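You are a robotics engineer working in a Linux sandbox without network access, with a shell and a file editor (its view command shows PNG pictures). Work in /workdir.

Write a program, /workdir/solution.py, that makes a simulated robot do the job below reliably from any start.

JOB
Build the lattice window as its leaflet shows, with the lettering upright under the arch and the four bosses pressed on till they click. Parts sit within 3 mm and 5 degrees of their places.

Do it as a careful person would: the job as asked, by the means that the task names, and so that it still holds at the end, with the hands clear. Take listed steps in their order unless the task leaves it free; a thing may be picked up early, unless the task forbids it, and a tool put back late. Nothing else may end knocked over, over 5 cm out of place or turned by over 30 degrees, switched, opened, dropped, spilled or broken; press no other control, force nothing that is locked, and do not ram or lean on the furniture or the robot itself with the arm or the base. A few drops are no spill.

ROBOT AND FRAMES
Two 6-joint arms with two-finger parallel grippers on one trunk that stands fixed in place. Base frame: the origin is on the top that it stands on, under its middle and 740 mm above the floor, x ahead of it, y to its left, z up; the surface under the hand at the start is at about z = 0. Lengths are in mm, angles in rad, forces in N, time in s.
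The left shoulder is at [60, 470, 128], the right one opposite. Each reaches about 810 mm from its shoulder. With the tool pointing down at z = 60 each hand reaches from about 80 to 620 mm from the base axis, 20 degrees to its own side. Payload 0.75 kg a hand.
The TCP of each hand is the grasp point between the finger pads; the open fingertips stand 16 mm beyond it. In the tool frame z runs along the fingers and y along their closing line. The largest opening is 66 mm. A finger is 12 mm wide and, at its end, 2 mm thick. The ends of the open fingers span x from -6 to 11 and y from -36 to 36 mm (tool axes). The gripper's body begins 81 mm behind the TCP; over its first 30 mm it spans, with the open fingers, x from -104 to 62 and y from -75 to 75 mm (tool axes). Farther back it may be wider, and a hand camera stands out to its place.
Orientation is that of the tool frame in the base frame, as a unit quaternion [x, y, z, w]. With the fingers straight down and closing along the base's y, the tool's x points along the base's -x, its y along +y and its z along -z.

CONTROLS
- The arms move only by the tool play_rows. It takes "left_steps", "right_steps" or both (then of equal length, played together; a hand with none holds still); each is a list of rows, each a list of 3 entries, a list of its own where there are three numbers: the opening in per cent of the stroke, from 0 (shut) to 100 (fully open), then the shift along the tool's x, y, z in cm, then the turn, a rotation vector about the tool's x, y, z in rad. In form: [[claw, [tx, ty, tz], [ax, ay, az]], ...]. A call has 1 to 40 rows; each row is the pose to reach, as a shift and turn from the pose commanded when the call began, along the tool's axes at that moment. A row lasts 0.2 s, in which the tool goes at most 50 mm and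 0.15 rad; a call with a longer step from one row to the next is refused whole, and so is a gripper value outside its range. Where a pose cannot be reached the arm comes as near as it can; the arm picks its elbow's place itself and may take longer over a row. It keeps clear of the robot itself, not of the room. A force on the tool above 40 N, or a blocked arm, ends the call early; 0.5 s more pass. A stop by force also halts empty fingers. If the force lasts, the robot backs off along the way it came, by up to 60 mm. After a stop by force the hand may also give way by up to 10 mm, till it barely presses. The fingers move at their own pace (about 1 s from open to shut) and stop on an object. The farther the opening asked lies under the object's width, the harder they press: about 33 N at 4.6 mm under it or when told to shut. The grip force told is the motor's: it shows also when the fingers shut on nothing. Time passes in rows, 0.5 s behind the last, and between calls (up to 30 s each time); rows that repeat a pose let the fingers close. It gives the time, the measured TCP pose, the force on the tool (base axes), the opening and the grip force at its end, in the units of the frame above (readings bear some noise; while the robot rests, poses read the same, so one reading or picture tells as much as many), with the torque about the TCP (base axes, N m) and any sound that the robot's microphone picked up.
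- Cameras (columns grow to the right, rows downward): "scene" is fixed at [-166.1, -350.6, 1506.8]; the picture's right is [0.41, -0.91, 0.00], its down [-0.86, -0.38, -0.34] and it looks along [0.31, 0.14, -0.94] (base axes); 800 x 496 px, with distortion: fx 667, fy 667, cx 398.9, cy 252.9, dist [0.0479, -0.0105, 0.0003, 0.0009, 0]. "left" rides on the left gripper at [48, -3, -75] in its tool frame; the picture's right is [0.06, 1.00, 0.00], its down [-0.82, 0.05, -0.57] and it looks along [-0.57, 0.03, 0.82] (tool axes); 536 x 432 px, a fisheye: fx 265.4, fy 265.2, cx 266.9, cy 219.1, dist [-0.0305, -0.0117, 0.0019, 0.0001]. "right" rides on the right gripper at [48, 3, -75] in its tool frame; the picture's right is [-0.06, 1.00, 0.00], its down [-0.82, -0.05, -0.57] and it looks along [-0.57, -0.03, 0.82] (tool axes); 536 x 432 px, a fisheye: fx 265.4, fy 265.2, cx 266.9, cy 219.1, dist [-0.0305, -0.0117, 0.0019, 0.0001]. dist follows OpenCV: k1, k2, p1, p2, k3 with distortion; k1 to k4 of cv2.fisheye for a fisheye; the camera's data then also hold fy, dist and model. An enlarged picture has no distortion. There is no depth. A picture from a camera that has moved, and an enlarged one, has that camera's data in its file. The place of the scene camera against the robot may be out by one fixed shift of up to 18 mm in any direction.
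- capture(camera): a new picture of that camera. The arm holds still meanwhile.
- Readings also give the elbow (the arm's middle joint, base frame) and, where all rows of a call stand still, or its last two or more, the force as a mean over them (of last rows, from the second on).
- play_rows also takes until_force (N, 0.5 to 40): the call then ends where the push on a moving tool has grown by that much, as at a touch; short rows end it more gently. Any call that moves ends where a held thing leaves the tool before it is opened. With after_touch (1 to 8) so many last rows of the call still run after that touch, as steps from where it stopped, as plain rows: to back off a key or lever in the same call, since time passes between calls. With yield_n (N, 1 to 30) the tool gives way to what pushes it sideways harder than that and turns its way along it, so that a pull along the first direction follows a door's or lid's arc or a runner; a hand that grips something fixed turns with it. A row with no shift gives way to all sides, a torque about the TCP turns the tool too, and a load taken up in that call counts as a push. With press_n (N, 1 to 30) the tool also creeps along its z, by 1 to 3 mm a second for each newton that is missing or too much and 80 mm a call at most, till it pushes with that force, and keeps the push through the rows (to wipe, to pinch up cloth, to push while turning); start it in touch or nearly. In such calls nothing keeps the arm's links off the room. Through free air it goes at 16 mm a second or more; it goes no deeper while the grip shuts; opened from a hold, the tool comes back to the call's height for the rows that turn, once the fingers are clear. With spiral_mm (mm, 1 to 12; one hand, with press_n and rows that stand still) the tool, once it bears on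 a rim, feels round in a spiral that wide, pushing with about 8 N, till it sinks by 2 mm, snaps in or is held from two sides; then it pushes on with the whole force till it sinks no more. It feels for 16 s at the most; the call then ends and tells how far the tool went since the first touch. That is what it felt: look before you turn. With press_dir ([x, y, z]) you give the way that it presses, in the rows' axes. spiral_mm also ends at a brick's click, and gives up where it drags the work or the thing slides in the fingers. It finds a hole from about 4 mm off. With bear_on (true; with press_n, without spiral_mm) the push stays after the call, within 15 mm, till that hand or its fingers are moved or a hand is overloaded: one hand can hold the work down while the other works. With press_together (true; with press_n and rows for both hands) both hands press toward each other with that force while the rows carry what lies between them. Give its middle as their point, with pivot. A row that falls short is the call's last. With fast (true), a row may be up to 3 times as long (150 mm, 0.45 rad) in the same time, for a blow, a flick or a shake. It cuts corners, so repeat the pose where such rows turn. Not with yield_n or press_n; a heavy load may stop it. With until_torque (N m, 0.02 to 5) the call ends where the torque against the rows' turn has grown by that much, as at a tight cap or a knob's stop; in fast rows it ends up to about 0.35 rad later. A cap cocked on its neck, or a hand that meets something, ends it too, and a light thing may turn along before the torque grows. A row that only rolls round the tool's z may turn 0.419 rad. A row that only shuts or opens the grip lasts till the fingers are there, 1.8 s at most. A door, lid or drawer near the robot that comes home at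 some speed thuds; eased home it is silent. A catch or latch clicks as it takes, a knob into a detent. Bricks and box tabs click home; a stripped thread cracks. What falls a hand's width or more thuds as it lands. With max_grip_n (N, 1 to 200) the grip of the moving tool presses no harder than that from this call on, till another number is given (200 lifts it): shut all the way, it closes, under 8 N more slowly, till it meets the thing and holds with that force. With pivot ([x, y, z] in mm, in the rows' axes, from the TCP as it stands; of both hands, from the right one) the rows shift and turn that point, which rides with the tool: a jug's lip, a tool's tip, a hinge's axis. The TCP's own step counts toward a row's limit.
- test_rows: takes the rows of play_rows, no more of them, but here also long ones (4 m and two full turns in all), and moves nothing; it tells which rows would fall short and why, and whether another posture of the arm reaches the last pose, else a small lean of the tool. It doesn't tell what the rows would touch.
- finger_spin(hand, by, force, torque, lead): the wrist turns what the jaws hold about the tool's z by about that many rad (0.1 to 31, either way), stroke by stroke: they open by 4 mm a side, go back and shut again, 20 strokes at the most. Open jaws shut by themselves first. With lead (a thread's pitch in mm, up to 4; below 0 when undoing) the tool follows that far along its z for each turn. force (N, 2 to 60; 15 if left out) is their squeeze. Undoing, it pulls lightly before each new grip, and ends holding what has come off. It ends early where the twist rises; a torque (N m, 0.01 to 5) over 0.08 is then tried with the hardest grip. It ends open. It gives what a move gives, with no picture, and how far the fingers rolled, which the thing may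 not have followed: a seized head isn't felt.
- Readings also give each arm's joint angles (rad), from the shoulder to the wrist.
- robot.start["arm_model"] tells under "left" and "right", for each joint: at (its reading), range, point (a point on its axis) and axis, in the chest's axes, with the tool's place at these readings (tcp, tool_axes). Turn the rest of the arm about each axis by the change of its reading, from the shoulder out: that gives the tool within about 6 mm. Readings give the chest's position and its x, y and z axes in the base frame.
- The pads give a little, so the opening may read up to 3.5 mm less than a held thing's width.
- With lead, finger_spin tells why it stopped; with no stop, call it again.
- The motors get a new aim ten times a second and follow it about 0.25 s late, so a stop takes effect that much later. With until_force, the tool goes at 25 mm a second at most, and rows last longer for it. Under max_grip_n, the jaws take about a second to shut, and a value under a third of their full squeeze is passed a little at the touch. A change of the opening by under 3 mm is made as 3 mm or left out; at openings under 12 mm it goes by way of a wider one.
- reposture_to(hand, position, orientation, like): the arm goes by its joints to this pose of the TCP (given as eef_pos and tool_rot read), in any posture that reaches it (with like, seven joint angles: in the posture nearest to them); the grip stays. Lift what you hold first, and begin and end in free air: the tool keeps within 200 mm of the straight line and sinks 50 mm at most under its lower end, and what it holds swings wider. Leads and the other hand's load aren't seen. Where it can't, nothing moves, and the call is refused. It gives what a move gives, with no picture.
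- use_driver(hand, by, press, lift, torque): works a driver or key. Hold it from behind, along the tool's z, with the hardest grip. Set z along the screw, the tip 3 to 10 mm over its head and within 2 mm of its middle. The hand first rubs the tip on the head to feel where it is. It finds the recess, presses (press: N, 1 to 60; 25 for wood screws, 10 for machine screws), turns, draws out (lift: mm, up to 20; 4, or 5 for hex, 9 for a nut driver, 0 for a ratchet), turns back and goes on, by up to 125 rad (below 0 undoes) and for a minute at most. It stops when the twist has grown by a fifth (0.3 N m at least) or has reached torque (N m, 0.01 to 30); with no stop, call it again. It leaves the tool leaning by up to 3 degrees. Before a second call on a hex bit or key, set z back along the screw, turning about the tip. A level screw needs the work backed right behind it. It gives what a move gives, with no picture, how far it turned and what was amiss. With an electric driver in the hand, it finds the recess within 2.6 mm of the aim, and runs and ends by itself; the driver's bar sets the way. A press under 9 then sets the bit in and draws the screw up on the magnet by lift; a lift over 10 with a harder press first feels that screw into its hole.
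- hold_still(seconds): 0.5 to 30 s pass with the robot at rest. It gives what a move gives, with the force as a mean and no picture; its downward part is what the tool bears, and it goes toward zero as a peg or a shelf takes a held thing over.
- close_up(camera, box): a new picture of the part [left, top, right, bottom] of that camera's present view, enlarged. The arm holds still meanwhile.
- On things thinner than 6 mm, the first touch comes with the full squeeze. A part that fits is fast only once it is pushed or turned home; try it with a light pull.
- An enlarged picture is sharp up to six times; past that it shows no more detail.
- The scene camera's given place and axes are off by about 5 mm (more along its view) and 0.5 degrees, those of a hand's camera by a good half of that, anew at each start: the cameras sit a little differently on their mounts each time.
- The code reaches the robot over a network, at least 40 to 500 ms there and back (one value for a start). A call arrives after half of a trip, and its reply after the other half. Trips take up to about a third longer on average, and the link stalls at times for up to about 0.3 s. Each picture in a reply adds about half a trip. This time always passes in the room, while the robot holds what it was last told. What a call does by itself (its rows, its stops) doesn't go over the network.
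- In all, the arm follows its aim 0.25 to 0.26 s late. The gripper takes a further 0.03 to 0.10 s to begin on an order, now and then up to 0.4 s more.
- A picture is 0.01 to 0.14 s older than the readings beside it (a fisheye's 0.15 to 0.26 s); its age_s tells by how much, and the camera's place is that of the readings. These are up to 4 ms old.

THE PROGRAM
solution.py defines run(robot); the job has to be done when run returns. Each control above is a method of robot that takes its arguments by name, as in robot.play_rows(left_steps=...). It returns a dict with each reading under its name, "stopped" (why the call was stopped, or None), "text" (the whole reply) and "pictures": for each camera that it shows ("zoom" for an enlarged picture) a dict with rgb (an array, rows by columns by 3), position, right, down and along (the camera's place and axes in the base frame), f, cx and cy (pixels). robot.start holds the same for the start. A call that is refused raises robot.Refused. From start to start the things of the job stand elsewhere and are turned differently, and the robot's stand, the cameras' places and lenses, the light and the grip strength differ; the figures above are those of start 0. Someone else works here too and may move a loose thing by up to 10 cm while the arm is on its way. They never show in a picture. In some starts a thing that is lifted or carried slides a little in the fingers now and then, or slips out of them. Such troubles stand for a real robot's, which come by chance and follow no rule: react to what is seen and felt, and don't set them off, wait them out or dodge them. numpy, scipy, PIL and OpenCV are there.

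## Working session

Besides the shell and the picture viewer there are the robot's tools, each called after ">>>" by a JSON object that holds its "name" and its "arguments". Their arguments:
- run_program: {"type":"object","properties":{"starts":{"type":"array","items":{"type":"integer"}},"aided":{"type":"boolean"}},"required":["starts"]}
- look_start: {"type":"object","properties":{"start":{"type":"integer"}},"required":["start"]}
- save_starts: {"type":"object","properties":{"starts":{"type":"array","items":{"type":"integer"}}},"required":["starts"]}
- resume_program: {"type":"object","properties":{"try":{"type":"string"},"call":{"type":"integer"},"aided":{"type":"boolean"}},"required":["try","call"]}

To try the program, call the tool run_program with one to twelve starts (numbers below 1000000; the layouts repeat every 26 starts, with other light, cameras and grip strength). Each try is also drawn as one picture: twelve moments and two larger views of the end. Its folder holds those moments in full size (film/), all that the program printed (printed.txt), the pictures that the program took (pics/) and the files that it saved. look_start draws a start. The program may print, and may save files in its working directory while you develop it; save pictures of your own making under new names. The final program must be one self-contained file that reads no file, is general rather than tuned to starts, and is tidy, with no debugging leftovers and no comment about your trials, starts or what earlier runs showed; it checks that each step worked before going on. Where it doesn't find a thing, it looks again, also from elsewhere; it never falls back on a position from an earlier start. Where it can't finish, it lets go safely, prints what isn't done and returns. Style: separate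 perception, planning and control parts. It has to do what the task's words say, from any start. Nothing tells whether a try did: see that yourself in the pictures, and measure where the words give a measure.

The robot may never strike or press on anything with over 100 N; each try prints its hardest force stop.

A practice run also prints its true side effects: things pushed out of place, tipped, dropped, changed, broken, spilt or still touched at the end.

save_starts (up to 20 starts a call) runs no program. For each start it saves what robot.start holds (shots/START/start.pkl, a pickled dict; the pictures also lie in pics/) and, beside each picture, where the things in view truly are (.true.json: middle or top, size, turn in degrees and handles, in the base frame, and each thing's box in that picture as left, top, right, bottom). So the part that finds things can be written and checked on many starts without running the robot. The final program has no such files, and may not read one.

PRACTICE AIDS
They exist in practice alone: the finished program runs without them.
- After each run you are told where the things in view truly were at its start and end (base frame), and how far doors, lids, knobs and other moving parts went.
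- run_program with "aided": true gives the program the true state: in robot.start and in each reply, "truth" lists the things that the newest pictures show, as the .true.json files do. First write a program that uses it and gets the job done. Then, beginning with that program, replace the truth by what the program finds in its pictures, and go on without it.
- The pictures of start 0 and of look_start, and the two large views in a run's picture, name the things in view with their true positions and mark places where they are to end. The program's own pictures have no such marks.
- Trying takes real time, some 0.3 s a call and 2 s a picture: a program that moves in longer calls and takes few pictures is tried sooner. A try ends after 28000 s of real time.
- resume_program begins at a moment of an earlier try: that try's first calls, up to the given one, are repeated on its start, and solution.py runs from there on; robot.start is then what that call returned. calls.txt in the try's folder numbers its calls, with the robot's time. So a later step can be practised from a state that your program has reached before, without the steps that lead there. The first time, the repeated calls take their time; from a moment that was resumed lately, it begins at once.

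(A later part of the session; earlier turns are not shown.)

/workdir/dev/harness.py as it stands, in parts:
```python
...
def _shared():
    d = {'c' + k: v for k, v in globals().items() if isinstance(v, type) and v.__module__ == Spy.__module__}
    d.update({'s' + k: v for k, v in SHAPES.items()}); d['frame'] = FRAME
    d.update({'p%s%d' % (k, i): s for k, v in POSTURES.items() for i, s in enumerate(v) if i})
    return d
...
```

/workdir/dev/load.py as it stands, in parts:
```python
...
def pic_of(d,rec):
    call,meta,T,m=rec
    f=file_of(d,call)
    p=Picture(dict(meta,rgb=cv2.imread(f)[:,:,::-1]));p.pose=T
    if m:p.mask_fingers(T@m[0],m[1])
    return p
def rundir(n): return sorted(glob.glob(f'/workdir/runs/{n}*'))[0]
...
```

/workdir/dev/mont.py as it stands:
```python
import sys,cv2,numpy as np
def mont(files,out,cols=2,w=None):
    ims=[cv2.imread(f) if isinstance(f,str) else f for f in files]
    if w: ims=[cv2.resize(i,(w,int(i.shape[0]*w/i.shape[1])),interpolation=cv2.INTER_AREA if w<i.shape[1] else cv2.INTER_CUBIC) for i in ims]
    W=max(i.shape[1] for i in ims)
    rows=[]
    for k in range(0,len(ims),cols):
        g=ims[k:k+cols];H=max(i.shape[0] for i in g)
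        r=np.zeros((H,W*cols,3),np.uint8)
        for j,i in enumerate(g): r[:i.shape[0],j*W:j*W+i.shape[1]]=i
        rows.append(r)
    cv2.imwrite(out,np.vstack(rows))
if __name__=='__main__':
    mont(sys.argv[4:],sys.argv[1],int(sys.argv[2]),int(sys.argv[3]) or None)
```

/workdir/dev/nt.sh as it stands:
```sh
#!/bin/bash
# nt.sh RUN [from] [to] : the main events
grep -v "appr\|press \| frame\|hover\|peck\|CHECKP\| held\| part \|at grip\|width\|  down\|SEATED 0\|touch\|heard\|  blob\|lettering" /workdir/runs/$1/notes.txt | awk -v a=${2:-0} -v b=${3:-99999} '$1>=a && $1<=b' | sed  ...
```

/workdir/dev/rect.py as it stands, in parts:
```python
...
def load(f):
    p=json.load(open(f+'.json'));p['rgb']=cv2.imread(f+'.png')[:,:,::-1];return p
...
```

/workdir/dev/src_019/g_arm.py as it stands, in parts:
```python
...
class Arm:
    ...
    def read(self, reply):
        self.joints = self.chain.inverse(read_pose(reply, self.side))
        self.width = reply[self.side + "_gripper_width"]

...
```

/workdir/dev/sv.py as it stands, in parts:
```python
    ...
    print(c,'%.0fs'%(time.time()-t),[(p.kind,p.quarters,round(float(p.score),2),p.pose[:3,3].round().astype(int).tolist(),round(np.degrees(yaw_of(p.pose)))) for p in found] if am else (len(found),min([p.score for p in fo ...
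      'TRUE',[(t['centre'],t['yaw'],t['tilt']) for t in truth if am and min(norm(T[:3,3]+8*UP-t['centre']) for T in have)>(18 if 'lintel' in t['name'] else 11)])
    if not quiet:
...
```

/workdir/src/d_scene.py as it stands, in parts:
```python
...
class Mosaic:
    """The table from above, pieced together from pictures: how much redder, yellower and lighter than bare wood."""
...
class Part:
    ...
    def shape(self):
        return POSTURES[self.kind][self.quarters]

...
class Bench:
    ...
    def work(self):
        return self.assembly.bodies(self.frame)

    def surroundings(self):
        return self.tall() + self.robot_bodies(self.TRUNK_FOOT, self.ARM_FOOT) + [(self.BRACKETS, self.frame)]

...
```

>>> {"name": "run_program", "arguments": {"starts": [33,3,5,8], "aided": true}}

```text
start 33: the program ran to its end; ended at 885 s after 400 calls; force stops 0; side effects: none; picture: runs/021_start33/film.png
truly, at the start (base frame, mm): long lattice bar middle [133.0, 190.0, 8.0], turned -99.0 degrees; long lattice bar middle [240.0, 400.0, 8.0], turned 98.0 degrees; long lattice bar middle [293.0, 289.0, 8.0], turned -95.0 degrees; flowered lattice bar middle [276.0, -509.0, 8.0], turned -29.0 degrees; flowered lattice bar middle [329.0, -240.0, 8.0], turned 5.0 degrees; flowered lattice bar middle [566.0, -435.0, 8.0], turned 98.0 degrees; flowered lattice bar middle [381.0, -166.0, 8.0], turned 4.0 degrees; window jamb middle [296.0, -405.0, 8.0], turned -10.0 degrees; window jamb middle [302.0, -295.0, 8.0], turned 7.0 degrees; window sill middle [381.0, 343.0, 8.0], turned -88.0 degrees; arched lintel middle [444.0, 383.0, 8.0], turned -90.0 degrees; corner boss middle [515.0, -236.0, 8.0], turned -73.0 degrees; corner boss middle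 [452.0, -30.0, 8.0], turned -63.0 degrees; corner boss middle [123.0, -213.0, 8.0], turned 165.0 degrees; corner boss middle [507.0, -285.0, 8.0], turned -70.0 degrees; window frame middle [320.0, 0.0, 24.0], turned -90.0 degrees
truly, at the end (base frame, mm): long lattice bar middle [320.0, 0.0, 14.0], turned -90.0 degrees; long lattice bar middle [359.0, -1.0, 14.0], turned -90.0 degrees; long lattice bar middle [283.0, 0.0, 14.0], turned -90.0 degrees; flowered lattice bar middle [279.0, -505.0, 8.0], turned -29.0 degrees; flowered lattice bar middle [235.0, -210.0, 8.0], turned 3.0 degrees; flowered lattice bar middle [566.0, -435.0, 8.0], turned 98.0 degrees; flowered lattice bar middle [381.0, -166.0, 8.0], turned 4.0 degrees; window jamb middle [296.0, -405.0, 8.0], turned -10.0 degrees; window jamb middle [302.0, -295.0, 8.0], turned 7.0 degrees; window sill middle [381.0, 343.0, 8.0], turned -88.0 degrees; arched lintel middle [444.0, 383.0, 8.0], turned -90.0 degrees; corner boss middle [515.0, -236.0, 8.0], turned -73.0 degrees; corner boss middle [452.0, -30.0, 8.0], turned -63.0 degrees; corner boss middle [123.0, -213.0, 8.0], turned 165.0 degrees; corner boss middle [507.0, -285.0, 8.0], turned -70.0 degrees
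Trying again, since the flowered bar is not where it was.
Trying again, since the flowered bar slipped out of the fingers.
Trying again, since the fingers missed the flowered bar.
Trying again, since the flowered bar slipped out of the fingers.
The window is not finished: the right arm was stopped: stopped in row 1 (right hand): the held thing left the tool; the commanded pose is now the measured one; not in place: 4 x flowered bar, 2 x jamb, 1 x sill, 1 x lintel, 4 x boss.

start 3: the program ran to its end; ended at 4534 s after 2227 calls; force stops 0; side effects: none; picture: runs/021_start3/film.png
truly, at the start (base frame, mm): long lattice bar middle [290.0, 256.0, 8.0], turned 93.0 degrees; long lattice bar middle [244.0, 227.0, 8.0], turned -90.0 degrees; long lattice bar middle [107.0, 71.0, 8.0], turned -82.0 degrees; flowered lattice bar middle [115.0, -167.0, 8.0], turned -118.0 degrees; flowered lattice bar middle [195.0, -285.0, 8.0], turned 5.0 degrees; flowered lattice bar middle [229.0, -400.0, 8.0], turned 6.0 degrees; flowered lattice bar middle [571.0, -474.0, 8.0], turned 89.0 degrees; window jamb middle [334.0, -480.0, 8.0], turned -11.0 degrees; window jamb middle [291.0, -588.0, 8.0], turned -161.0 degrees; window sill middle [346.0, 342.0, 8.0], turned 83.0 degrees; arched lintel middle [507.0, 270.0, 8.0], turned -129.0 degrees; corner boss middle [430.0, -342.0, 8.0], turned -110.0 degrees; corner boss middle [472.0, -159.0, 8.0], turned 54.0 degrees; corner boss middle [490.0, -495.0, 8.0], turned 86.0 degrees; corner boss middle [486.0, -541.0, 8.0], turned -173.0 degrees; window frame middle [320.0, -100.0, 24.0], turned -90.0 degrees
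truly, at the end (base frame, mm): long lattice bar middle [321.0, -99.0, 14.0], turned -90.0 degrees; long lattice bar middle [284.0, -99.0, 14.0], turned -90.0 degrees; long lattice bar middle [360.0, -98.0, 14.0], turned -90.0 degrees; flowered lattice bar middle [322.0, -79.0, 14.0], turned 180.0 degrees; flowered lattice bar middle [322.0, -117.0, 14.0], turned 0.0 degrees; flowered lattice bar middle [322.0, -41.0, 14.0], turned 0.0 degrees; flowered lattice bar middle [322.0, -156.0, 14.0], turned -180.0 degrees; window jamb middle [322.0, 4.0, 30.0], turned 0.0 degrees; window jamb middle [322.0, -202.0, 30.0], turned -180.0 degrees; window sill middle [237.0, -100.0, 30.0], turned -90.0 degrees; arched lintel middle [417.0, -100.0, 30.0], turned -90.0 degrees; corner boss middle [237.0, 4.0, 47.0], turned -91.0 degrees; corner boss middle [405.0, 4.0, 47.0], turned 44.0 degrees; corner boss middle [405.0, -202.0, 47.0], turned 159.0 degrees; corner boss middle [237.0, -202.0, 47.0], turned -91.0 degrees; window frame middle [321.0, -99.0, 24.0], turned -90.0 degrees
Trying again, since the long bar slipped out of the fingers.
Trying again, since the long bar slipped out of the fingers.
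Trying again, since the fingers missed the long bar.
Trying again, since the long bar slipped out of the fingers.
Trying again, since the flowered bar slipped out of the fingers.
Trying again, since the flowered bar is not where it was.
Trying again, since the flowered bar is not where it was.
Trying again, since the flowered bar is not where it was.
Trying again, since the flowered bar slipped out of the fingers.
Trying again, since the jamb slipped out of the fingers.
Trying again, since the lintel slipped out of the fingers.
Trying again, since the boss slipped out of the fingers.
Trying again, since the boss slipped out of the fingers.
The window is built.

start 5: the program ran to its end; ended at 2543 s after 1348 calls; force stops 0; side effects: none; picture: runs/021_start5/film.png
truly, at the start (base frame, mm): long lattice bar middle [138.0, 104.0, 8.0], turned 76.0 degrees; long lattice bar middle [231.0, 525.0, 8.0], turned 117.0 degrees; long lattice bar middle [311.0, 366.0, 8.0], turned 86.0 degrees; flowered lattice bar middle [300.0, -88.0, 8.0], turned -7.0 degrees; flowered lattice bar middle [302.0, -182.0, 8.0], turned 166.0 degrees; flowered lattice bar middle [74.0, -65.0, 8.0], turned -87.0 degrees; flowered lattice bar middle [415.0, -126.0, 8.0], turned 95.0 degrees; window jamb middle [290.0, -257.0, 8.0], turned 3.0 degrees; window jamb middle [219.0, -365.0, 8.0], turned -17.0 degrees; window sill middle [378.0, 410.0, 8.0], turned -90.0 degrees; arched lintel middle [439.0, 444.0, 8.0], turned -88.0 degrees; corner boss middle [475.0, 79.0, 8.0], turned -148.0 degrees; corner boss middle [374.0, -406.0, 8.0], turned -64.0 degrees; corner boss middle [458.0, -55.0, 8.0], turned 97.0 degrees; corner boss middle [602.0, -223.0,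 8.0], turned -56.0 degrees; window frame middle [320.0, 100.0, 24.0], turned -90.0 degrees
truly, at the end (base frame, mm): long lattice bar middle [320.0, 99.0, 14.0], turned 90.0 degrees; long lattice bar middle [358.0, 99.0, 14.0], turned 90.0 degrees; long lattice bar middle [282.0, 99.0, 14.0], turned 90.0 degrees; flowered lattice bar middle [319.0, 79.0, 14.0], turned 0.0 degrees; flowered lattice bar middle [320.0, 43.0, 14.0], turned -180.0 degrees; flowered lattice bar middle [320.0, 156.0, 14.0], turned 0.0 degrees; flowered lattice bar middle [320.0, 117.0, 14.0], turned 180.0 degrees; window jamb middle [319.0, -4.0, 30.0], turned 0.0 degrees; window jamb middle [320.0, 202.0, 30.0], turned -180.0 degrees; window sill middle [236.0, 98.0, 30.0], turned -90.0 degrees; arched lintel middle [416.0, 100.0, 30.0], turned -90.0 degrees; corner boss middle [404.0, 202.0, 47.0], turned -24.0 degrees; corner boss middle [236.0, -4.0, 47.0], turned 0.0 degrees; corner boss middle [404.0, -4.0, 47.0], turned 113.0 degrees; corner boss middle [236.0, 202.0, 47.0], turned 69.0 degrees; window frame middle [320.0, 99.0, 24.0], turned -90.0 degrees
Trying again, since the long bar slipped out of the fingers.
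Trying again, since the flowered bar slipped out of the fingers.
Trying again, since the flowered bar slipped out of the fingers.
Trying again, since the flowered bar slipped out of the fingers.
Trying again, since the flowered bar slipped out of the fingers.
Trying again, since the flowered bar is not where it was.
Trying again, since the lintel slipped out of the fingers.
Trying again, since the lintel slipped out of the fingers.
Trying again, since the boss slipped out of the fingers.
Trying again, since the boss slipped out of the fingers.
Trying again, since the boss slipped out of the fingers.
Trying again, since the boss slipped out of the fingers.
The window is built.

start 8: the program ran to its end; ended at 2165 s after 847 calls; force stops 0; side effects: none; picture: runs/021_start8/film.png
truly, at the start (base frame, mm): long lattice bar middle [178.0, 281.0, 8.0], turned -151.0 degrees; long lattice bar middle [115.0, 44.0, 8.0], turned 64.0 degrees; long lattice bar middle [309.0, 170.0, 8.0], turned -80.0 degrees; flowered lattice bar middle [313.0, -253.0, 8.0], turned 6.0 degrees; flowered lattice bar middle [167.0, -345.0, 8.0], turned -178.0 degrees; flowered lattice bar middle [305.0, -399.0, 8.0], turned 2.0 degrees; flowered lattice bar middle [477.0, -375.0, 8.0], turned 93.0 degrees; window jamb middle [402.0, -650.0, 8.0], turned -10.0 degrees; window jamb middle [322.0, -512.0, 8.0], turned -31.0 degrees; window sill middle [369.0, 199.0, 8.0], turned -91.0 degrees; arched lintel middle [435.0, 202.0, 8.0], turned -90.0 degrees; corner boss middle [538.0, -410.0, 8.0], turned 47.0 degrees; corner boss middle [438.0, -261.0, 8.0], turned 22.0 degrees; corner boss middle [478.0, -203.0, 8.0], turned 96.0 degrees; corner boss middle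 [568.0, -492.0, 8.0], turned -23.0 degrees; window frame middle [320.0, -100.0, 24.0], turned -90.0 degrees
truly, at the end (base frame, mm): long lattice bar middle [282.0, -100.0, 14.0], turned 90.0 degrees; long lattice bar middle [358.0, -100.0, 14.0], turned 90.0 degrees; long lattice bar middle [321.0, -100.0, 14.0], turned 90.0 degrees; flowered lattice bar middle [313.0, -253.0, 8.0], turned 6.0 degrees; flowered lattice bar middle [167.0, -345.0, 8.0], turned -178.0 degrees; flowered lattice bar middle [280.0, -53.0, 30.0], turned -165.0 degrees; flowered lattice bar middle [477.0, -375.0, 8.0], turned 93.0 degrees; window jamb middle [402.0, -650.0, 8.0], turned -10.0 degrees; window jamb middle [322.0, -512.0, 8.0], turned -31.0 degrees; window sill middle [369.0, 199.0, 8.0], turned -91.0 degrees; arched lintel middle [442.0, 200.0, 8.0], turned -92.0 degrees; corner boss middle [538.0, -410.0, 8.0], turned 47.0 degrees; corner boss middle [438.0, -261.0, 8.0], turned 22.0 degrees; corner boss middle [478.0, -203.0, 8.0], turned 96.0 degrees; corner boss middle [568.0, -492.0, 8.0], turned -23.0 degrees; window frame middle [320.0, -100.0, 24.0], turned -90.0 degrees
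Trying again, since the long bar slipped out of the fingers.
Trying again, since the flowered bar slipped out of the fingers.
Trying again, since the flowered bar slipped out of the fingers.
Trying again, since the flowered bar slipped out of the fingers.
Trying again, since the flowered bar is not where it was.
Trying again, since the flowered bar is not where it was.
Trying again, since the flowered bar is not where it was.
Trying again, since the flowered bar is not where it was.
Trying again, since the fingers missed the flowered bar.
The window is not finished: too many tries with a flowered bar failed; not in place: 4 x flowered bar, 2 x jamb, 1 x sill, 1 x lintel, 4 x boss.
```

```bash
cd /workdir; dev/nt.sh 021_start33 200; echo; dev/nt.sh 021_start8 250
```

```text
264   TRUE lo [320.0, 0.0, 14.0] -90.00 tilt 0
264   TRUE lo [359.0, -1.0, 14.0] -90.00 tilt 0
264   TRUE lo [283.0, 0.0, 14.0] -90.00 tilt 0
264   TRUE fl [276.0, -509.0, 8.0] -29.00 tilt 0
264   TRUE fl [233.0, -209.0, 8.0] 3.00 tilt 0
264   TRUE fl [566.0, -435.0, 8.0] 98.00 tilt 0
264   TRUE fl [381.0, -166.0, 8.0] 4.00 tilt 0
264   TRUE window jamb [296.0, -405.0, 8.0] -10.00 tilt 0
264   TRUE window jamb [302.0, -295.0, 8.0] 7.00 tilt 0
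264   TRUE window sill [381.0, 343.0, 8.0] -88.00 tilt 0
264   TRUE arched lintel [444.0, 383.0, 8.0] -90.00 tilt 0
264   TRUE corner boss [515.0, -236.0, 8.0] -73.00 tilt 0
264   TRUE corner boss [452.0, -30.0, 8.0] -63.00 tilt 0
264   TRUE corner boss [123.0, -213.0, 8.0] 165.00 tilt 0
264   TRUE corner boss [507.0, -285.0, 8.0] -70.00 tilt 0
264   FOUND [('fl', 0, 0.85, [221.0, -217.0, 0.0], 3)]
271   TRUE lo [320.0, 0.0, 14.0] -90.00 tilt 0
271   TRUE lo [359.0, -1.0, 14.0] -90.00 tilt 0
271   TRUE lo [283.0, 0.0, 14.0] -90.00 tilt 0
271   TRUE fl [276.0, -509.0, 8.0] -29.00 tilt 0
271   TRUE fl [233.0, -209.0, 8.0] 3.00 tilt 0
271   TRUE fl [566.0, -435.0, 8.0] 98.00 tilt 0
271   TRUE fl [381.0, -166.0, 8.0] 4.00 tilt 0
271   TRUE window jamb [296.0, -405.0, 8.0] -10.00 tilt 0
271   TRUE window jamb [302.0, -295.0, 8.0] 7.00 tilt 0
271   TRUE window sill [381.0, 343.0, 8.0] -88.00 tilt 0
271   TRUE arched lintel [444.0, 383.0, 8.0] -90.00 tilt 0
271   TRUE corner boss [515.0, -236.0, 8.0] -73.00 tilt 0
271   TRUE corner boss [452.0, -30.0, 8.0] -63.00 tilt 0
271   TRUE corner boss [123.0, -213.0, 8.0] 165.00 tilt 0
271   TRUE corner boss [507.0, -285.0, 8.0] -70.00 tilt 0
271   FOUND [('fl', 0, 0.73, [221.0, -217.0, 0.0], 3)]
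271 MOVE fl right 0.17 s3 from [ 262.8 -515.6] to [307.6 -64.2] grip -19.00 0.00
282 DROP fl 4 29
283 SLIP [ 303.7 -484.5 64.8]
283 MISHAP the fl slipped out of the fingers
290   TRUE lo [320.0, 0.0, 14.0] -90.00 tilt 0
290   TRUE lo [359.0, -1.0, 14.0] -90.00 tilt 0
290   TRUE lo [283.0, 0.0, 14.0] -90.00 tilt 0
290   TRUE fl [279.0, -505.0, 8.0] -29.00 tilt 0
290   TRUE fl [233.0, -209.0, 8.0] 3.00 tilt 0
290   TRUE fl [566.0, -435.0, 8.0] 98.00 tilt 0
290   TRUE fl [381.0, -166.0, 8.0] 4.00 tilt 0
290   TRUE window jamb [296.0, -405.0, 8.0] -10.00 tilt 0
290   TRUE window jamb [302.0, -295.0, 8.0] 7.00 tilt 0
290   TRUE window sill [381.0, 343.0, 8.0] -88.00 tilt 0
290   TRUE arched lintel [444.0, 383.0, 8.0] -90.00 tilt 0
290   TRUE corner boss [515.0, -236.0, 8.0] -73.00 tilt 0
290   TRUE corner boss [452.0, -30.0, 8.0] -63.00 tilt 0
290   TRUE corner boss [123.0, -213.0, 8.0] 165.00 tilt 0
290   TRUE corner boss [507.0, -285.0, 8.0] -70.00 tilt 0
290   FOUND [('fl', 2, 0.6, [323.0, -120.0, 0.0], 0)]
296   TRUE lo [320.0, 0.0, 14.0] -90.00 tilt 0
296   TRUE lo [359.0, -1.0, 14.0] -90.00 tilt 0
296   TRUE lo [283.0, 0.0, 14.0] -90.00 tilt 0
296   TRUE fl [279.0, -505.0, 8.0] -29.00 tilt 0
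296   TRUE fl [233.0, -209.0, 8.0] 3.00 tilt 0
296   TRUE fl [566.0, -435.0, 8.0] 98.00 tilt 0
296   TRUE fl [381.0, -166.0, 8.0] 4.00 tilt 0
296   TRUE window jamb [296.0, -405.0, 8.0] -10.00 tilt 0
296   TRUE window jamb [302.0, -295.0, 8.0] 7.00 tilt 0
296   TRUE window sill [381.0, 343.0, 8.0] -88.00 tilt 0
296   TRUE arched lintel [444.0, 383.0, 8.0] -90.00 tilt 0
296   TRUE corner boss [515.0, -236.0, 8.0] -73.00 tilt 0
296   TRUE corner boss [452.0, -30.0, 8.0] -63.00 tilt 0
296   TRUE corner boss [123.0, -213.0, 8.0] 165.00 tilt 0
296   TRUE corner boss [507.0, -285.0, 8.0] -70.00 tilt 0
296   FOUND [('fl', 2, 0.56, [271.0, -305.0, 15.0], 6)]
297 MOVE fl right 3.59 sNone from [ 271. -304.5] to [ 318.8 -501.2] grip 55.00 0.00
303 MISHAP the fingers missed the fl
378   TRUE lo [320.0, 0.0, 14.0] -90.00 tilt 0
378   TRUE lo [359.0, -1.0, 14.0] -90.00 tilt 0
378   TRUE lo [283.0, 0.0, 14.0] -90.00 tilt 0
378   TRUE fl [279.0, -505.0, 8.0] -29.00 tilt 0
378   TRUE fl [233.0, -209.0, 8.0] 3.00 tilt 0
378   TRUE fl [566.0, -435.0, 8.0] 98.00 tilt 0
378   TRUE fl [381.0, -166.0, 8.0] 4.00 tilt 0
378   TRUE window jamb [296.0, -405.0, 8.0] -10.00 tilt 0
378   TRUE window jamb [302.0, -295.0, 8.0] 7.00 tilt 0
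378   TRUE window sill [381.0, 343.0, 8.0] -88.00 tilt 0
378   TRUE arched lintel [444.0, 383.0, 8.0] -90.00 tilt 0
378   TRUE corner boss [515.0, -236.0, 8.0] -73.00 tilt 0
378   TRUE corner boss [452.0, -30.0, 8.0] -63.00 tilt 0
378   TRUE corner boss [123.0, -213.0, 8.0] 165.00 tilt 0
378   TRUE corner boss [507.0, -285.0, 8.0] -70.00 tilt 0
378   FOUND [('fl', 0, 0.73, [268.0, -512.0, 0.0], 151)]
385   TRUE lo [320.0, 0.0, 14.0] -90.00 tilt 0
385   TRUE lo [359.0, -1.0, 14.0] -90.00 tilt 0
385   TRUE lo [283.0, 0.0, 14.0] -90.00 tilt 0
385   TRUE fl [279.0, -505.0, 8.0] -29.00 tilt 0
385   TRUE fl [233.0, -209.0, 8.0] 3.00 tilt 0
385   TRUE fl [566.0, -435.0, 8.0] 98.00 tilt 0
385   TRUE fl [381.0, -166.0, 8.0] 4.00 tilt 0
385   TRUE window jamb [296.0, -405.0, 8.0] -10.00 tilt 0
385   TRUE window jamb [302.0, -295.0, 8.0] 7.00 tilt 0
385   TRUE window sill [381.0, 343.0, 8.0] -88.00 tilt 0
385   TRUE arched lintel [444.0, 383.0, 8.0] -90.00 tilt 0
385   TRUE corner boss [515.0, -236.0, 8.0] -73.00 tilt 0
385   TRUE corner boss [452.0, -30.0, 8.0] -63.00 tilt 0
385   TRUE corner boss [123.0, -213.0, 8.0] 165.00 tilt 0
385   TRUE corner boss [507.0, -285.0, 8.0] -70.00 tilt 0
385   FOUND [('fl', 0, 0.66, [267.0, -512.0, 0.0], 151)]
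386 MOVE fl right 0.17 s3 from [ 221.1 -217.1] to [307.6 -64.2] grip 19.00 0.00
393 SLIP [ 220.6 -217.3 19.7]
393 MISHAP the fl slipped out of the fingers

267   TRUE lo [146.0, -172.0, 6.0] 73.00 tilt 90
267   FOUND [('lo', 1, 0.79, [148.0, -181.0, 0.0], 73)]
273   TRUE lo [146.0, -172.0, 6.0] 73.00 tilt 90
273   FOUND [('lo', 1, 0.65, [148.0, -181.0, 0.0], 73)]
274 MOVE lo right 0.14 sNone from [ 147.9 -180.7] to [ 144.6 -182.3] grip 0.00 0.00
305   TRUE lo [135.0, -171.0, 8.0] 71.00 tilt 0
305   FOUND [('lo', 0, 0.69, [137.0, -180.0, 0.0], 71)]
311   TRUE lo [135.0, -171.0, 8.0] 71.00 tilt 0
311   FOUND [('lo', 0, 0.61, [137.0, -179.0, 0.0], 72)]
312 MOVE lo right 0.12 s1 from [ 137.3 -179.3] to [ 321.3 -107.1] grip 0.00 0.00
337 MOVE fl right 0.15 s2 from [ 307.9 -406.4] to [ 321.4 -126.1] grip -19.00 0.00
345 DROP fl 3 7
346 SLIP [ 309.8 -404.4 16.2]
346 MISHAP the fl slipped out of the fingers
356   TRUE fl [304.0, -398.0, 8.0] 2.00 tilt 0
356   FOUND [('fl', 0, 0.81, [308.0, -406.0, 0.0], 2)]
362   TRUE fl [304.0, -398.0, 8.0] 2.00 tilt 0
362   FOUND [('fl', 0, 0.76, [308.0, -406.0, 0.0], 2)]
363 MOVE fl right 0.15 s1 from [ 308.1 -405.6] to [321.3 -88.1] grip -19.00 0.00
373 DROP fl 15 20
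374 SLIP [ 336.6 -121.4 61.3]
374 MISHAP the fl slipped out of the fingers
381   TRUE fl [352.0, -185.0, 30.0] -1.00 tilt 1
381   FOUND [('fl', 0, 0.85, [354.0, -192.0, 23.0], -1)]
387   TRUE fl [352.0, -185.0, 30.0] -1.00 tilt 1
387   FOUND [('fl', 2, 0.65, [352.0, -193.0, 20.0], 0)]
388 MOVE fl right 0.78 sNone from [ 352.3 -193.1] to [ 154.3 -141.6] grip 19.00 0.00
429   TRUE fl [145.0, -130.0, 6.0] 88.00 tilt 90
429   FOUND [('fl', 1, 0.72, [147.0, -138.0, 0.0], -92)]
438   TRUE fl [145.0, -130.0, 6.0] 88.00 tilt 90
438   FOUND [('fl', 1, 0.67, [147.0, -138.0, 0.0], -92)]
439 MOVE fl right 0.25 sNone from [ 147. -138.] to [ 152.4 -143. ] grip -19.00 0.00
481   TRUE fl [151.0, -135.0, 6.0] -107.00 tilt 90
481   FOUND [('fl', 1, 0.8, [153.0, -143.0, 0.0], 73)]
487   TRUE fl [151.0, -135.0, 6.0] -107.00 tilt 90
487   FOUND [('fl', 1, 0.67, [153.0, -143.0, 0.0], 73)]
488 MOVE fl right 0.15 sNone from [ 153.4 -142.8] to [ 152.4 -143. ] grip -19.00 0.00
521   TRUE fl [154.0, -137.0, 6.0] -108.00 tilt 90
521   FOUND [('fl', 1, 0.7, [156.0, -145.0, 0.0], 72)]
527   TRUE fl [154.0, -137.0, 6.0] -108.00 tilt 90
527   FOUND [('fl', 1, 0.69, [156.0, -144.0, 0.0], 72)]
528 MOVE fl right 0.15 sNone from [ 155.7 -144.3] to [ 152.4 -143. ] grip -19.00 0.00
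560   TRUE fl [143.0, -132.0, 8.0] -108.00 tilt 0
560   FOUND [('fl', 0, 0.78, [145.0, -141.0, 0.0], 72)]
569   TRUE fl [143.0, -132.0, 8.0] -108.00 tilt 0
569   FOUND [('fl', 0, 0.73, [144.0, -140.0, 0.0], 72)]
570 MOVE fl right 0.15 s0 from [ 143.9 -140.3] to [321.1 -50.1] grip -19.00 0.00
580 DROP fl 16 19
581 SLIP [318.1 -51.1 62.8]
581 MISHAP the fl slipped out of the fingers
653   TRUE fl [280.0, -53.0, 30.0] -165.00 tilt 0
653   FOUND [('fl', 2, 0.61, [421.0, 195.0, 21.0], 90)]
661   TRUE fl [280.0, -53.0, 30.0] -165.00 tilt 0
661   FOUND [('fl', 1, 0.59, [426.0, 196.0, 0.0], -90)]
662 MOVE fl left 51.58 sNone from [426.1 195.8] to [524.3 284.5] grip 55.00 0.40
665 MOVE fl left 20.30 sNone from [423.5 236.2] to [524.3 284.5] grip -19.00 0.15
668 MOVE fl left 19.95 sNone from [423.5 190.9] to [294.7 224. ] grip 55.00 0.28
676 MISHAP the fl is not where it was
686   TRUE fl [280.0, -53.0, 30.0] -165.00 tilt 0
686   FOUND [('fl', 0, 0.75, [280.0, -63.0, 21.0], 15)]
693   TRUE fl [280.0, -53.0, 30.0] -165.00 tilt 0
693   FOUND [('fl', 1, 0.67, [320.0, -45.0, 0.0], -165)]
694 MOVE fl right 20.50 sNone from [320. -44.9] to [ 155.9 -102.3] grip 19.00 0.00
696 MISHAP the fl is not where it was
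703   TRUE fl [280.0, -53.0, 30.0] -165.00 tilt 0
703   FOUND [('fl', 2, 0.57, [357.0, 218.0, 19.0], 89)]
710   TRUE fl [280.0, -53.0, 30.0] -165.00 tilt 0
710   FOUND [('fl', 0, 0.53, [422.0, 202.0, 16.0], 90)]
711 MOVE fl left 0.20 sNone from [422.1 201.7] to [505.8 243.6] grip -19.00 0.00
714 MOVE fl left 0.32 sNone from [425.6 238.1] to [505.8 243.6] grip -19.00 0.00
719 MISHAP the fl is not where it was
793   TRUE fl [280.0, -53.0, 30.0] -165.00 tilt 0
793   FOUND [('fl', 2, 0.81, [284.0, -60.0, 29.0], 15)]
800   TRUE fl [280.0, -53.0, 30.0] -165.00 tilt 0
800   FOUND [('fl', 1, 0.63, [328.0, -43.0, 0.0], -165)]
801 MOVE fl right 30.26 sNone from [328. -43.1] to [ 155.9 -102.3] grip -19.00 0.28
803 MISHAP the fl is not where it was
810   TRUE fl [280.0, -53.0, 30.0] -165.00 tilt 0
810   FOUND [('fl', 2, 0.58, [357.0, 180.0, 19.0], 89)]
817   TRUE fl [280.0, -53.0, 30.0] -165.00 tilt 0
817   FOUND [('fl', 2, 0.57, [423.0, 205.0, 14.0], 91)]
818 MOVE fl left 6.36 sNone from [423.2 204.8] to [292.2 164.4] grip 19.00 0.00
828 MISHAP the fingers missed the fl
838   TRUE fl [280.0, -53.0, 30.0] -165.00 tilt 0
838   TRUE arched lintel [442.0, 200.0, 8.0] -92.00 tilt 0
838   FOUND [('fl', 0, 0.76, [281.0, -62.0, 22.0], 15)]
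845   TRUE fl [280.0, -53.0, 30.0] -165.00 tilt 0
845   TRUE arched lintel [442.0, 200.0, 8.0] -92.00 tilt 0
845   FOUND [('fl', 1, 0.63, [431.0, 193.0, 14.0], 88)]
```

```bash
cd /workdir; sed -i "s/(18 if 'lintel' in t\['name'\] else 11)/(29 if 'lintel' in t['name'] else 18)/" dev/harness.py dev/sv.py; sed -i 's/\\|lettering"/\\|lettering\\|${TR:-xxxx}"/' dev/nt.sh; cd dev; python3 sv.py 021_start8 387 693; cp a.jpg b.jpg; python3 sv.py 021_start33 290;  python3 - <<'E'
import cv2,numpy as np
cv2.imwrite('a.jpg',np.vstack([cv2.imread('b.jpg'),cv2.imread('a.jpg')]))
E
```

```text
   patch [429.84 186.85] 5324 red 0.44 yel 0.20
   patch [ 179.93 -345.45] 3160 red 0.10 yel 0.14
   patch [ 475.59 -359.96] 3128 red 0.08 yel 0.18
   patch [ 413.69 -196.26] 1748 red 0.08 yel 0.13
   patch [ 359.06 -253.6 ] 1320 red 0.04 yel 0.11
   patch [ 532.33 -407.44] 872 red 0.09 yel 0.39
   patch [369.3  129.15] 792 red 0.33 yel 0.16
387   blob flowered bar 2 0.52 [412.79 199.73 15.82] 136.00
387   blob flowered bar 1 0.53 [432.25 208.13 0. ] 136.29
387   blob flowered bar 1 0.44 [450.31 248.32 0. ] 85.99
387   blob flowered bar 0 0.00 [ 178.66 -338.35 0. ] 162.01
387   blob flowered bar 2 0.65 [ 352.26 -193.14 19.79] 76.00
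387   blob flowered bar 0 0.18 [ 531.08 -411.22 0. ] 38.18
387   blob flowered bar 1 0.51 [373.61 142.72 0. ] 34.00
387 21s [('flowered bar', 2, 0.65, [352, -193, 20], 0)] TRUE [([352.0, -185.0, 30.0], -1.0, 1)]
   patch [425.23 214.68] 2384 red 0.30 yel 0.17
   patch [ 263.27 -256.59] 1840 red 0.10 yel 0.17
   patch [ 217.51 -335.14] 1628 red 0.15 yel 0.27
   patch [301.64 -54.63] 1380 red 0.05 yel 0.13
   patch [ 470.08 -204.62] 844 red 0.09 yel 0.43
693   blob flowered bar 2 0.59 [425.22 194.24 0. ] 130.00
693   blob flowered bar 0 0.41 [ 315.62 -251.01 0. ] 66.00
693   blob flowered bar 1 0.51 [ 169.18 -343.76 0. ] 70.00
693   blob flowered bar 1 0.67 [319.99 -44.87 0. ] 111.31
693   blob flowered bar 1 0.27 [ 510.07 -248.41 7.68] 35.36
693 15s [('flowered bar', 1, 0.67, [320, -45, 0], -165)] TRUE [([280.0, -53.0, 30.0], -165.0, 0)]
   patch [ 347.  -187.6] 6832 red 0.11 yel 0.15
   patch [ 551.16 -441.42] 4944 red 0.09 yel 0.19
   patch [ 318.9  -129.26] 3488 red 0.25 yel 0.15
   patch [ 320.37 -295.51] 1240 red 0.31 yel 0.15
   patch [ 312.47 -416.22] 968 red 0.26 yel 0.18
   patch [ 495.78 -251.6 ] 816 red 0.17 yel 0.38
   patch [ 487.69 -299.39] 792 red 0.09 yel 0.35
290   blob flowered bar 0 0.00 [ 366.65 -190.03 0. ] 160.73
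290   blob flowered bar 2 0.32 [ 308.55 -211.82 0. ] 74.21
290   blob flowered bar 0 0.00 [ 539.37 -442.93 0. ] 161.50
290   blob flowered bar 2 0.60 [ 322.75 -119.54 0. ] 166.00
290   blob flowered bar 2 0.38 [ 329.46 -144.33 0. ] 142.08
290   blob flowered bar 0 0.47 [ 276.75 -310.61 0. ] 69.29
290   blob flowered bar 2 0.52 [ 267.84 -410.4 16.77] 70.99
290   blob flowered bar 2 0.19 [ 534. -214.38 7.42] 35.36
290   blob flowered bar 0 0.10 [ 491.97 -288.42 0. ] 33.94
290 16s [('flowered bar', 2, 0.6, [323, -120, 0], 0)] TRUE [([279.0, -505.0, 8.0], -29.0, 0)]
```

View /workdir/dev/a.jpg

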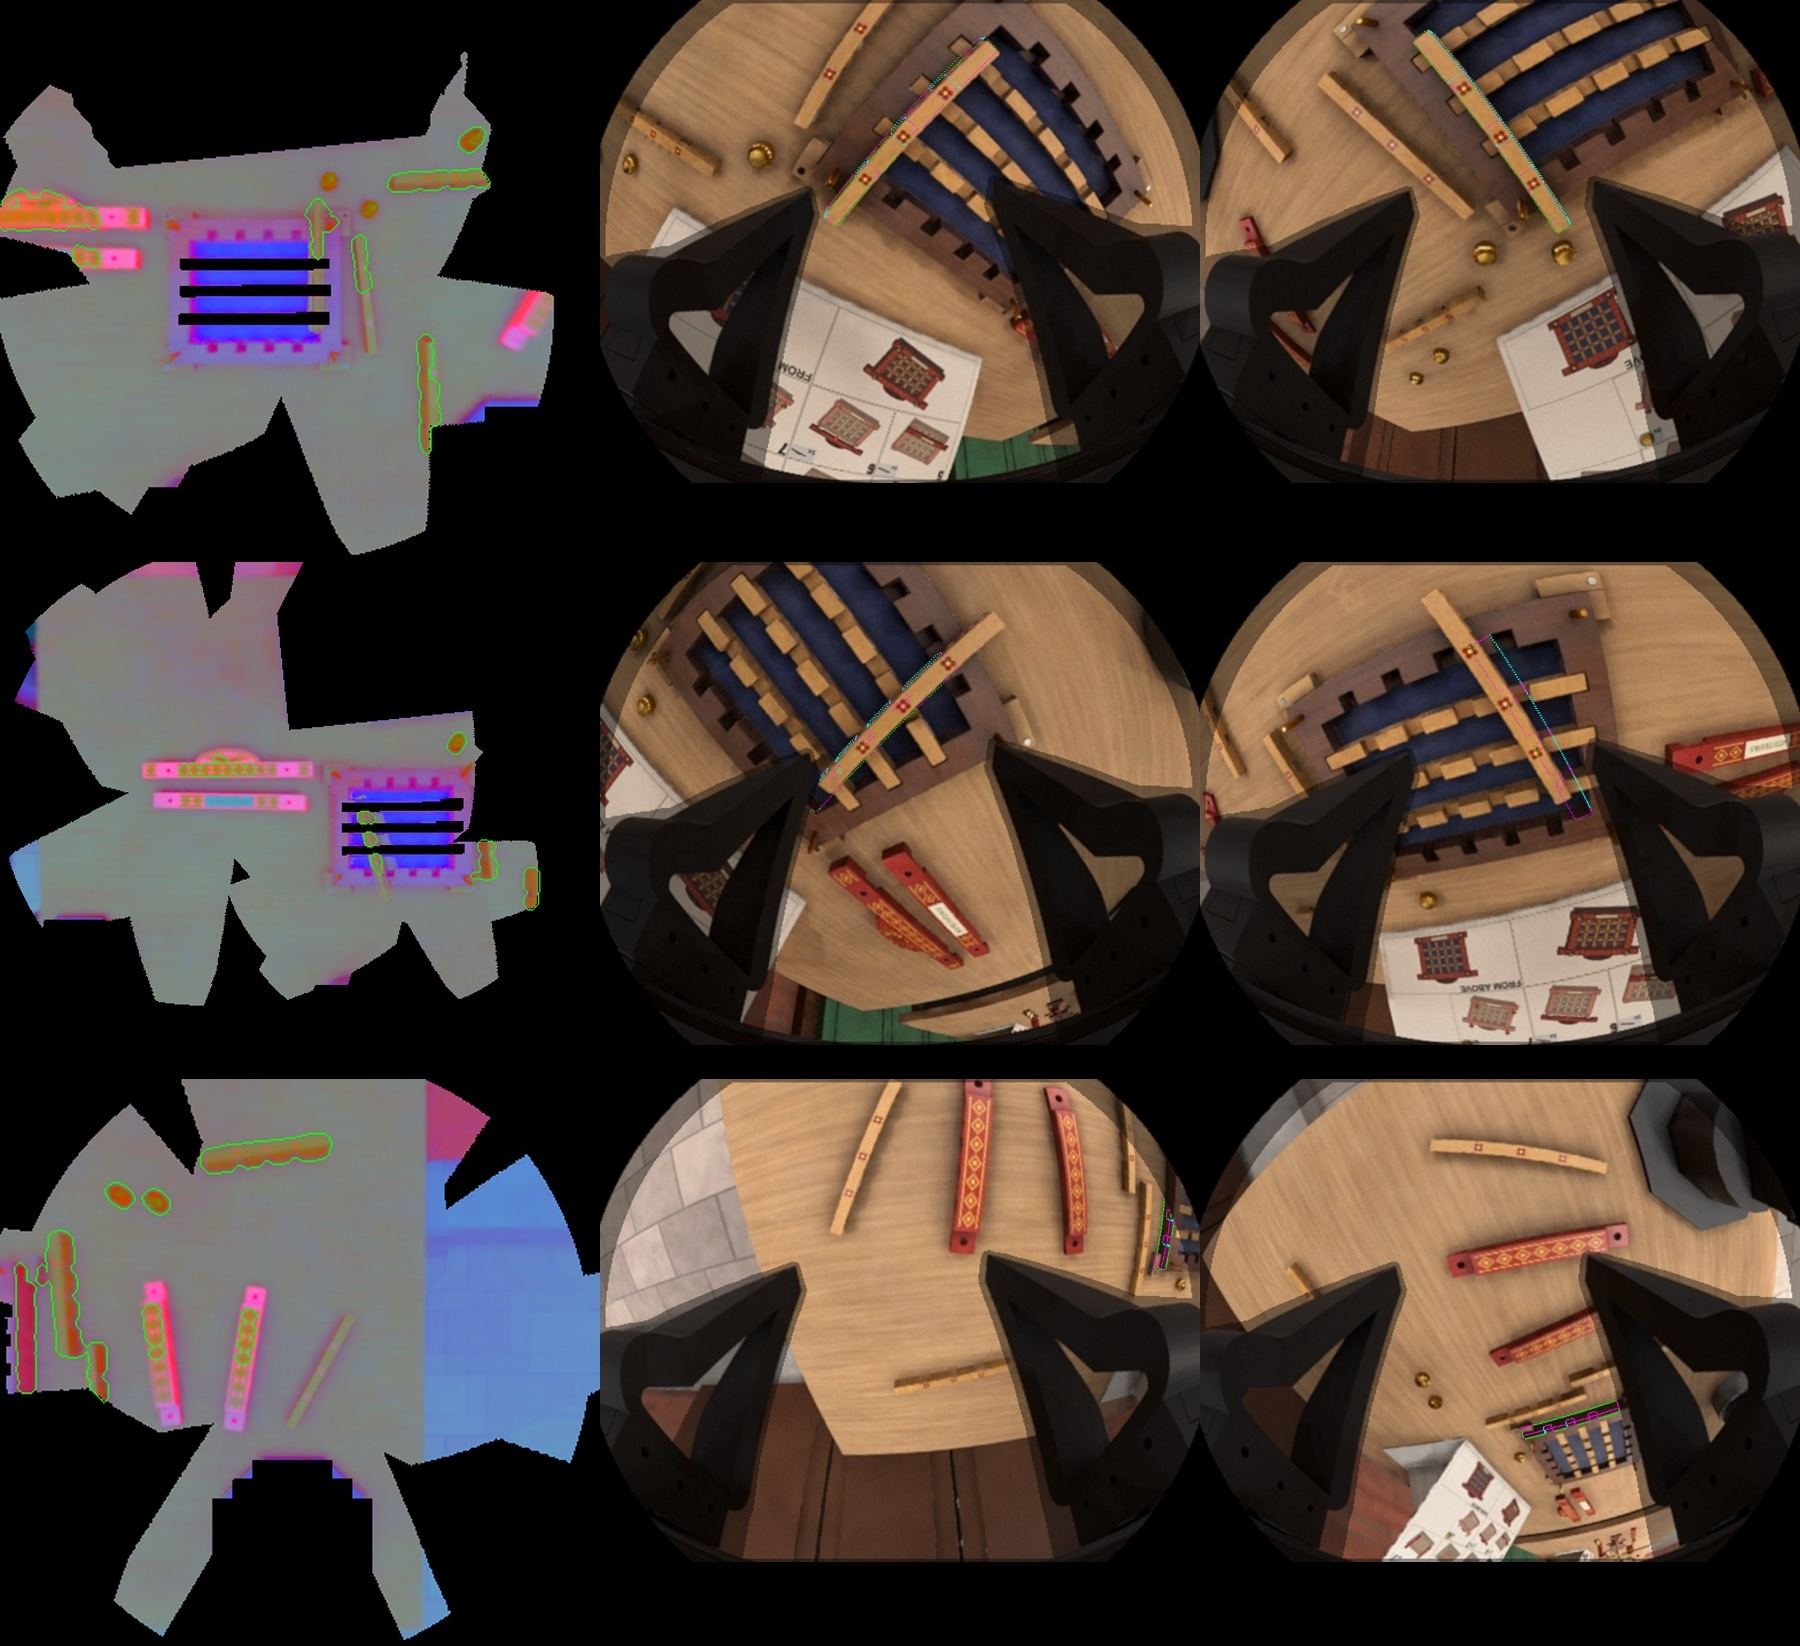

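```bash
cd /workdir/dev && cat > v4.py <<'E'
exec(open("/workdir/dev/load.py").read())
sh=_shared()
class U(pickle.Unpickler):
    def persistent_load(s,k): return sh[k]
ims=[]
for run,c in [('021_start33',290),('021_start33',None),('021_start8',387),('021_start8',693),('021_start3',None),('021_start5',None)]:
    d=rundir(run)
    c=c or min(int(f.split('stock')[-1][:-4]) for f in glob.glob(d+'/own/stock*'))
    B,recs,am,truth=U(open(f'{d}/own/stock{c}.pkl','rb')).load()
    m=Mosaic([pic_of(d,r) for r in recs],B.surroundings()+B.work()[1:])
    p=m.yellow-0.7*np.maximum(m.red,0)
    ys,xs=np.nonzero(m.seen)
    im=(np.clip(80+1600*p,0,255).astype(np.uint8)*m.seen)[::-1,::-1]
    im=cv2.resize(im,(640,int(640*im.shape[0]/im.shape[1])),interpolation=cv2.INTER_AREA)
    ims.append(np.dstack([np.pad(im,((0,max(0,640-len(im))),(0,0)))[:640]]*3))
mont(ims,'/workdir/dev/a.jpg',3,640)
E
python3 v4.py
```

```text
(no output)
```

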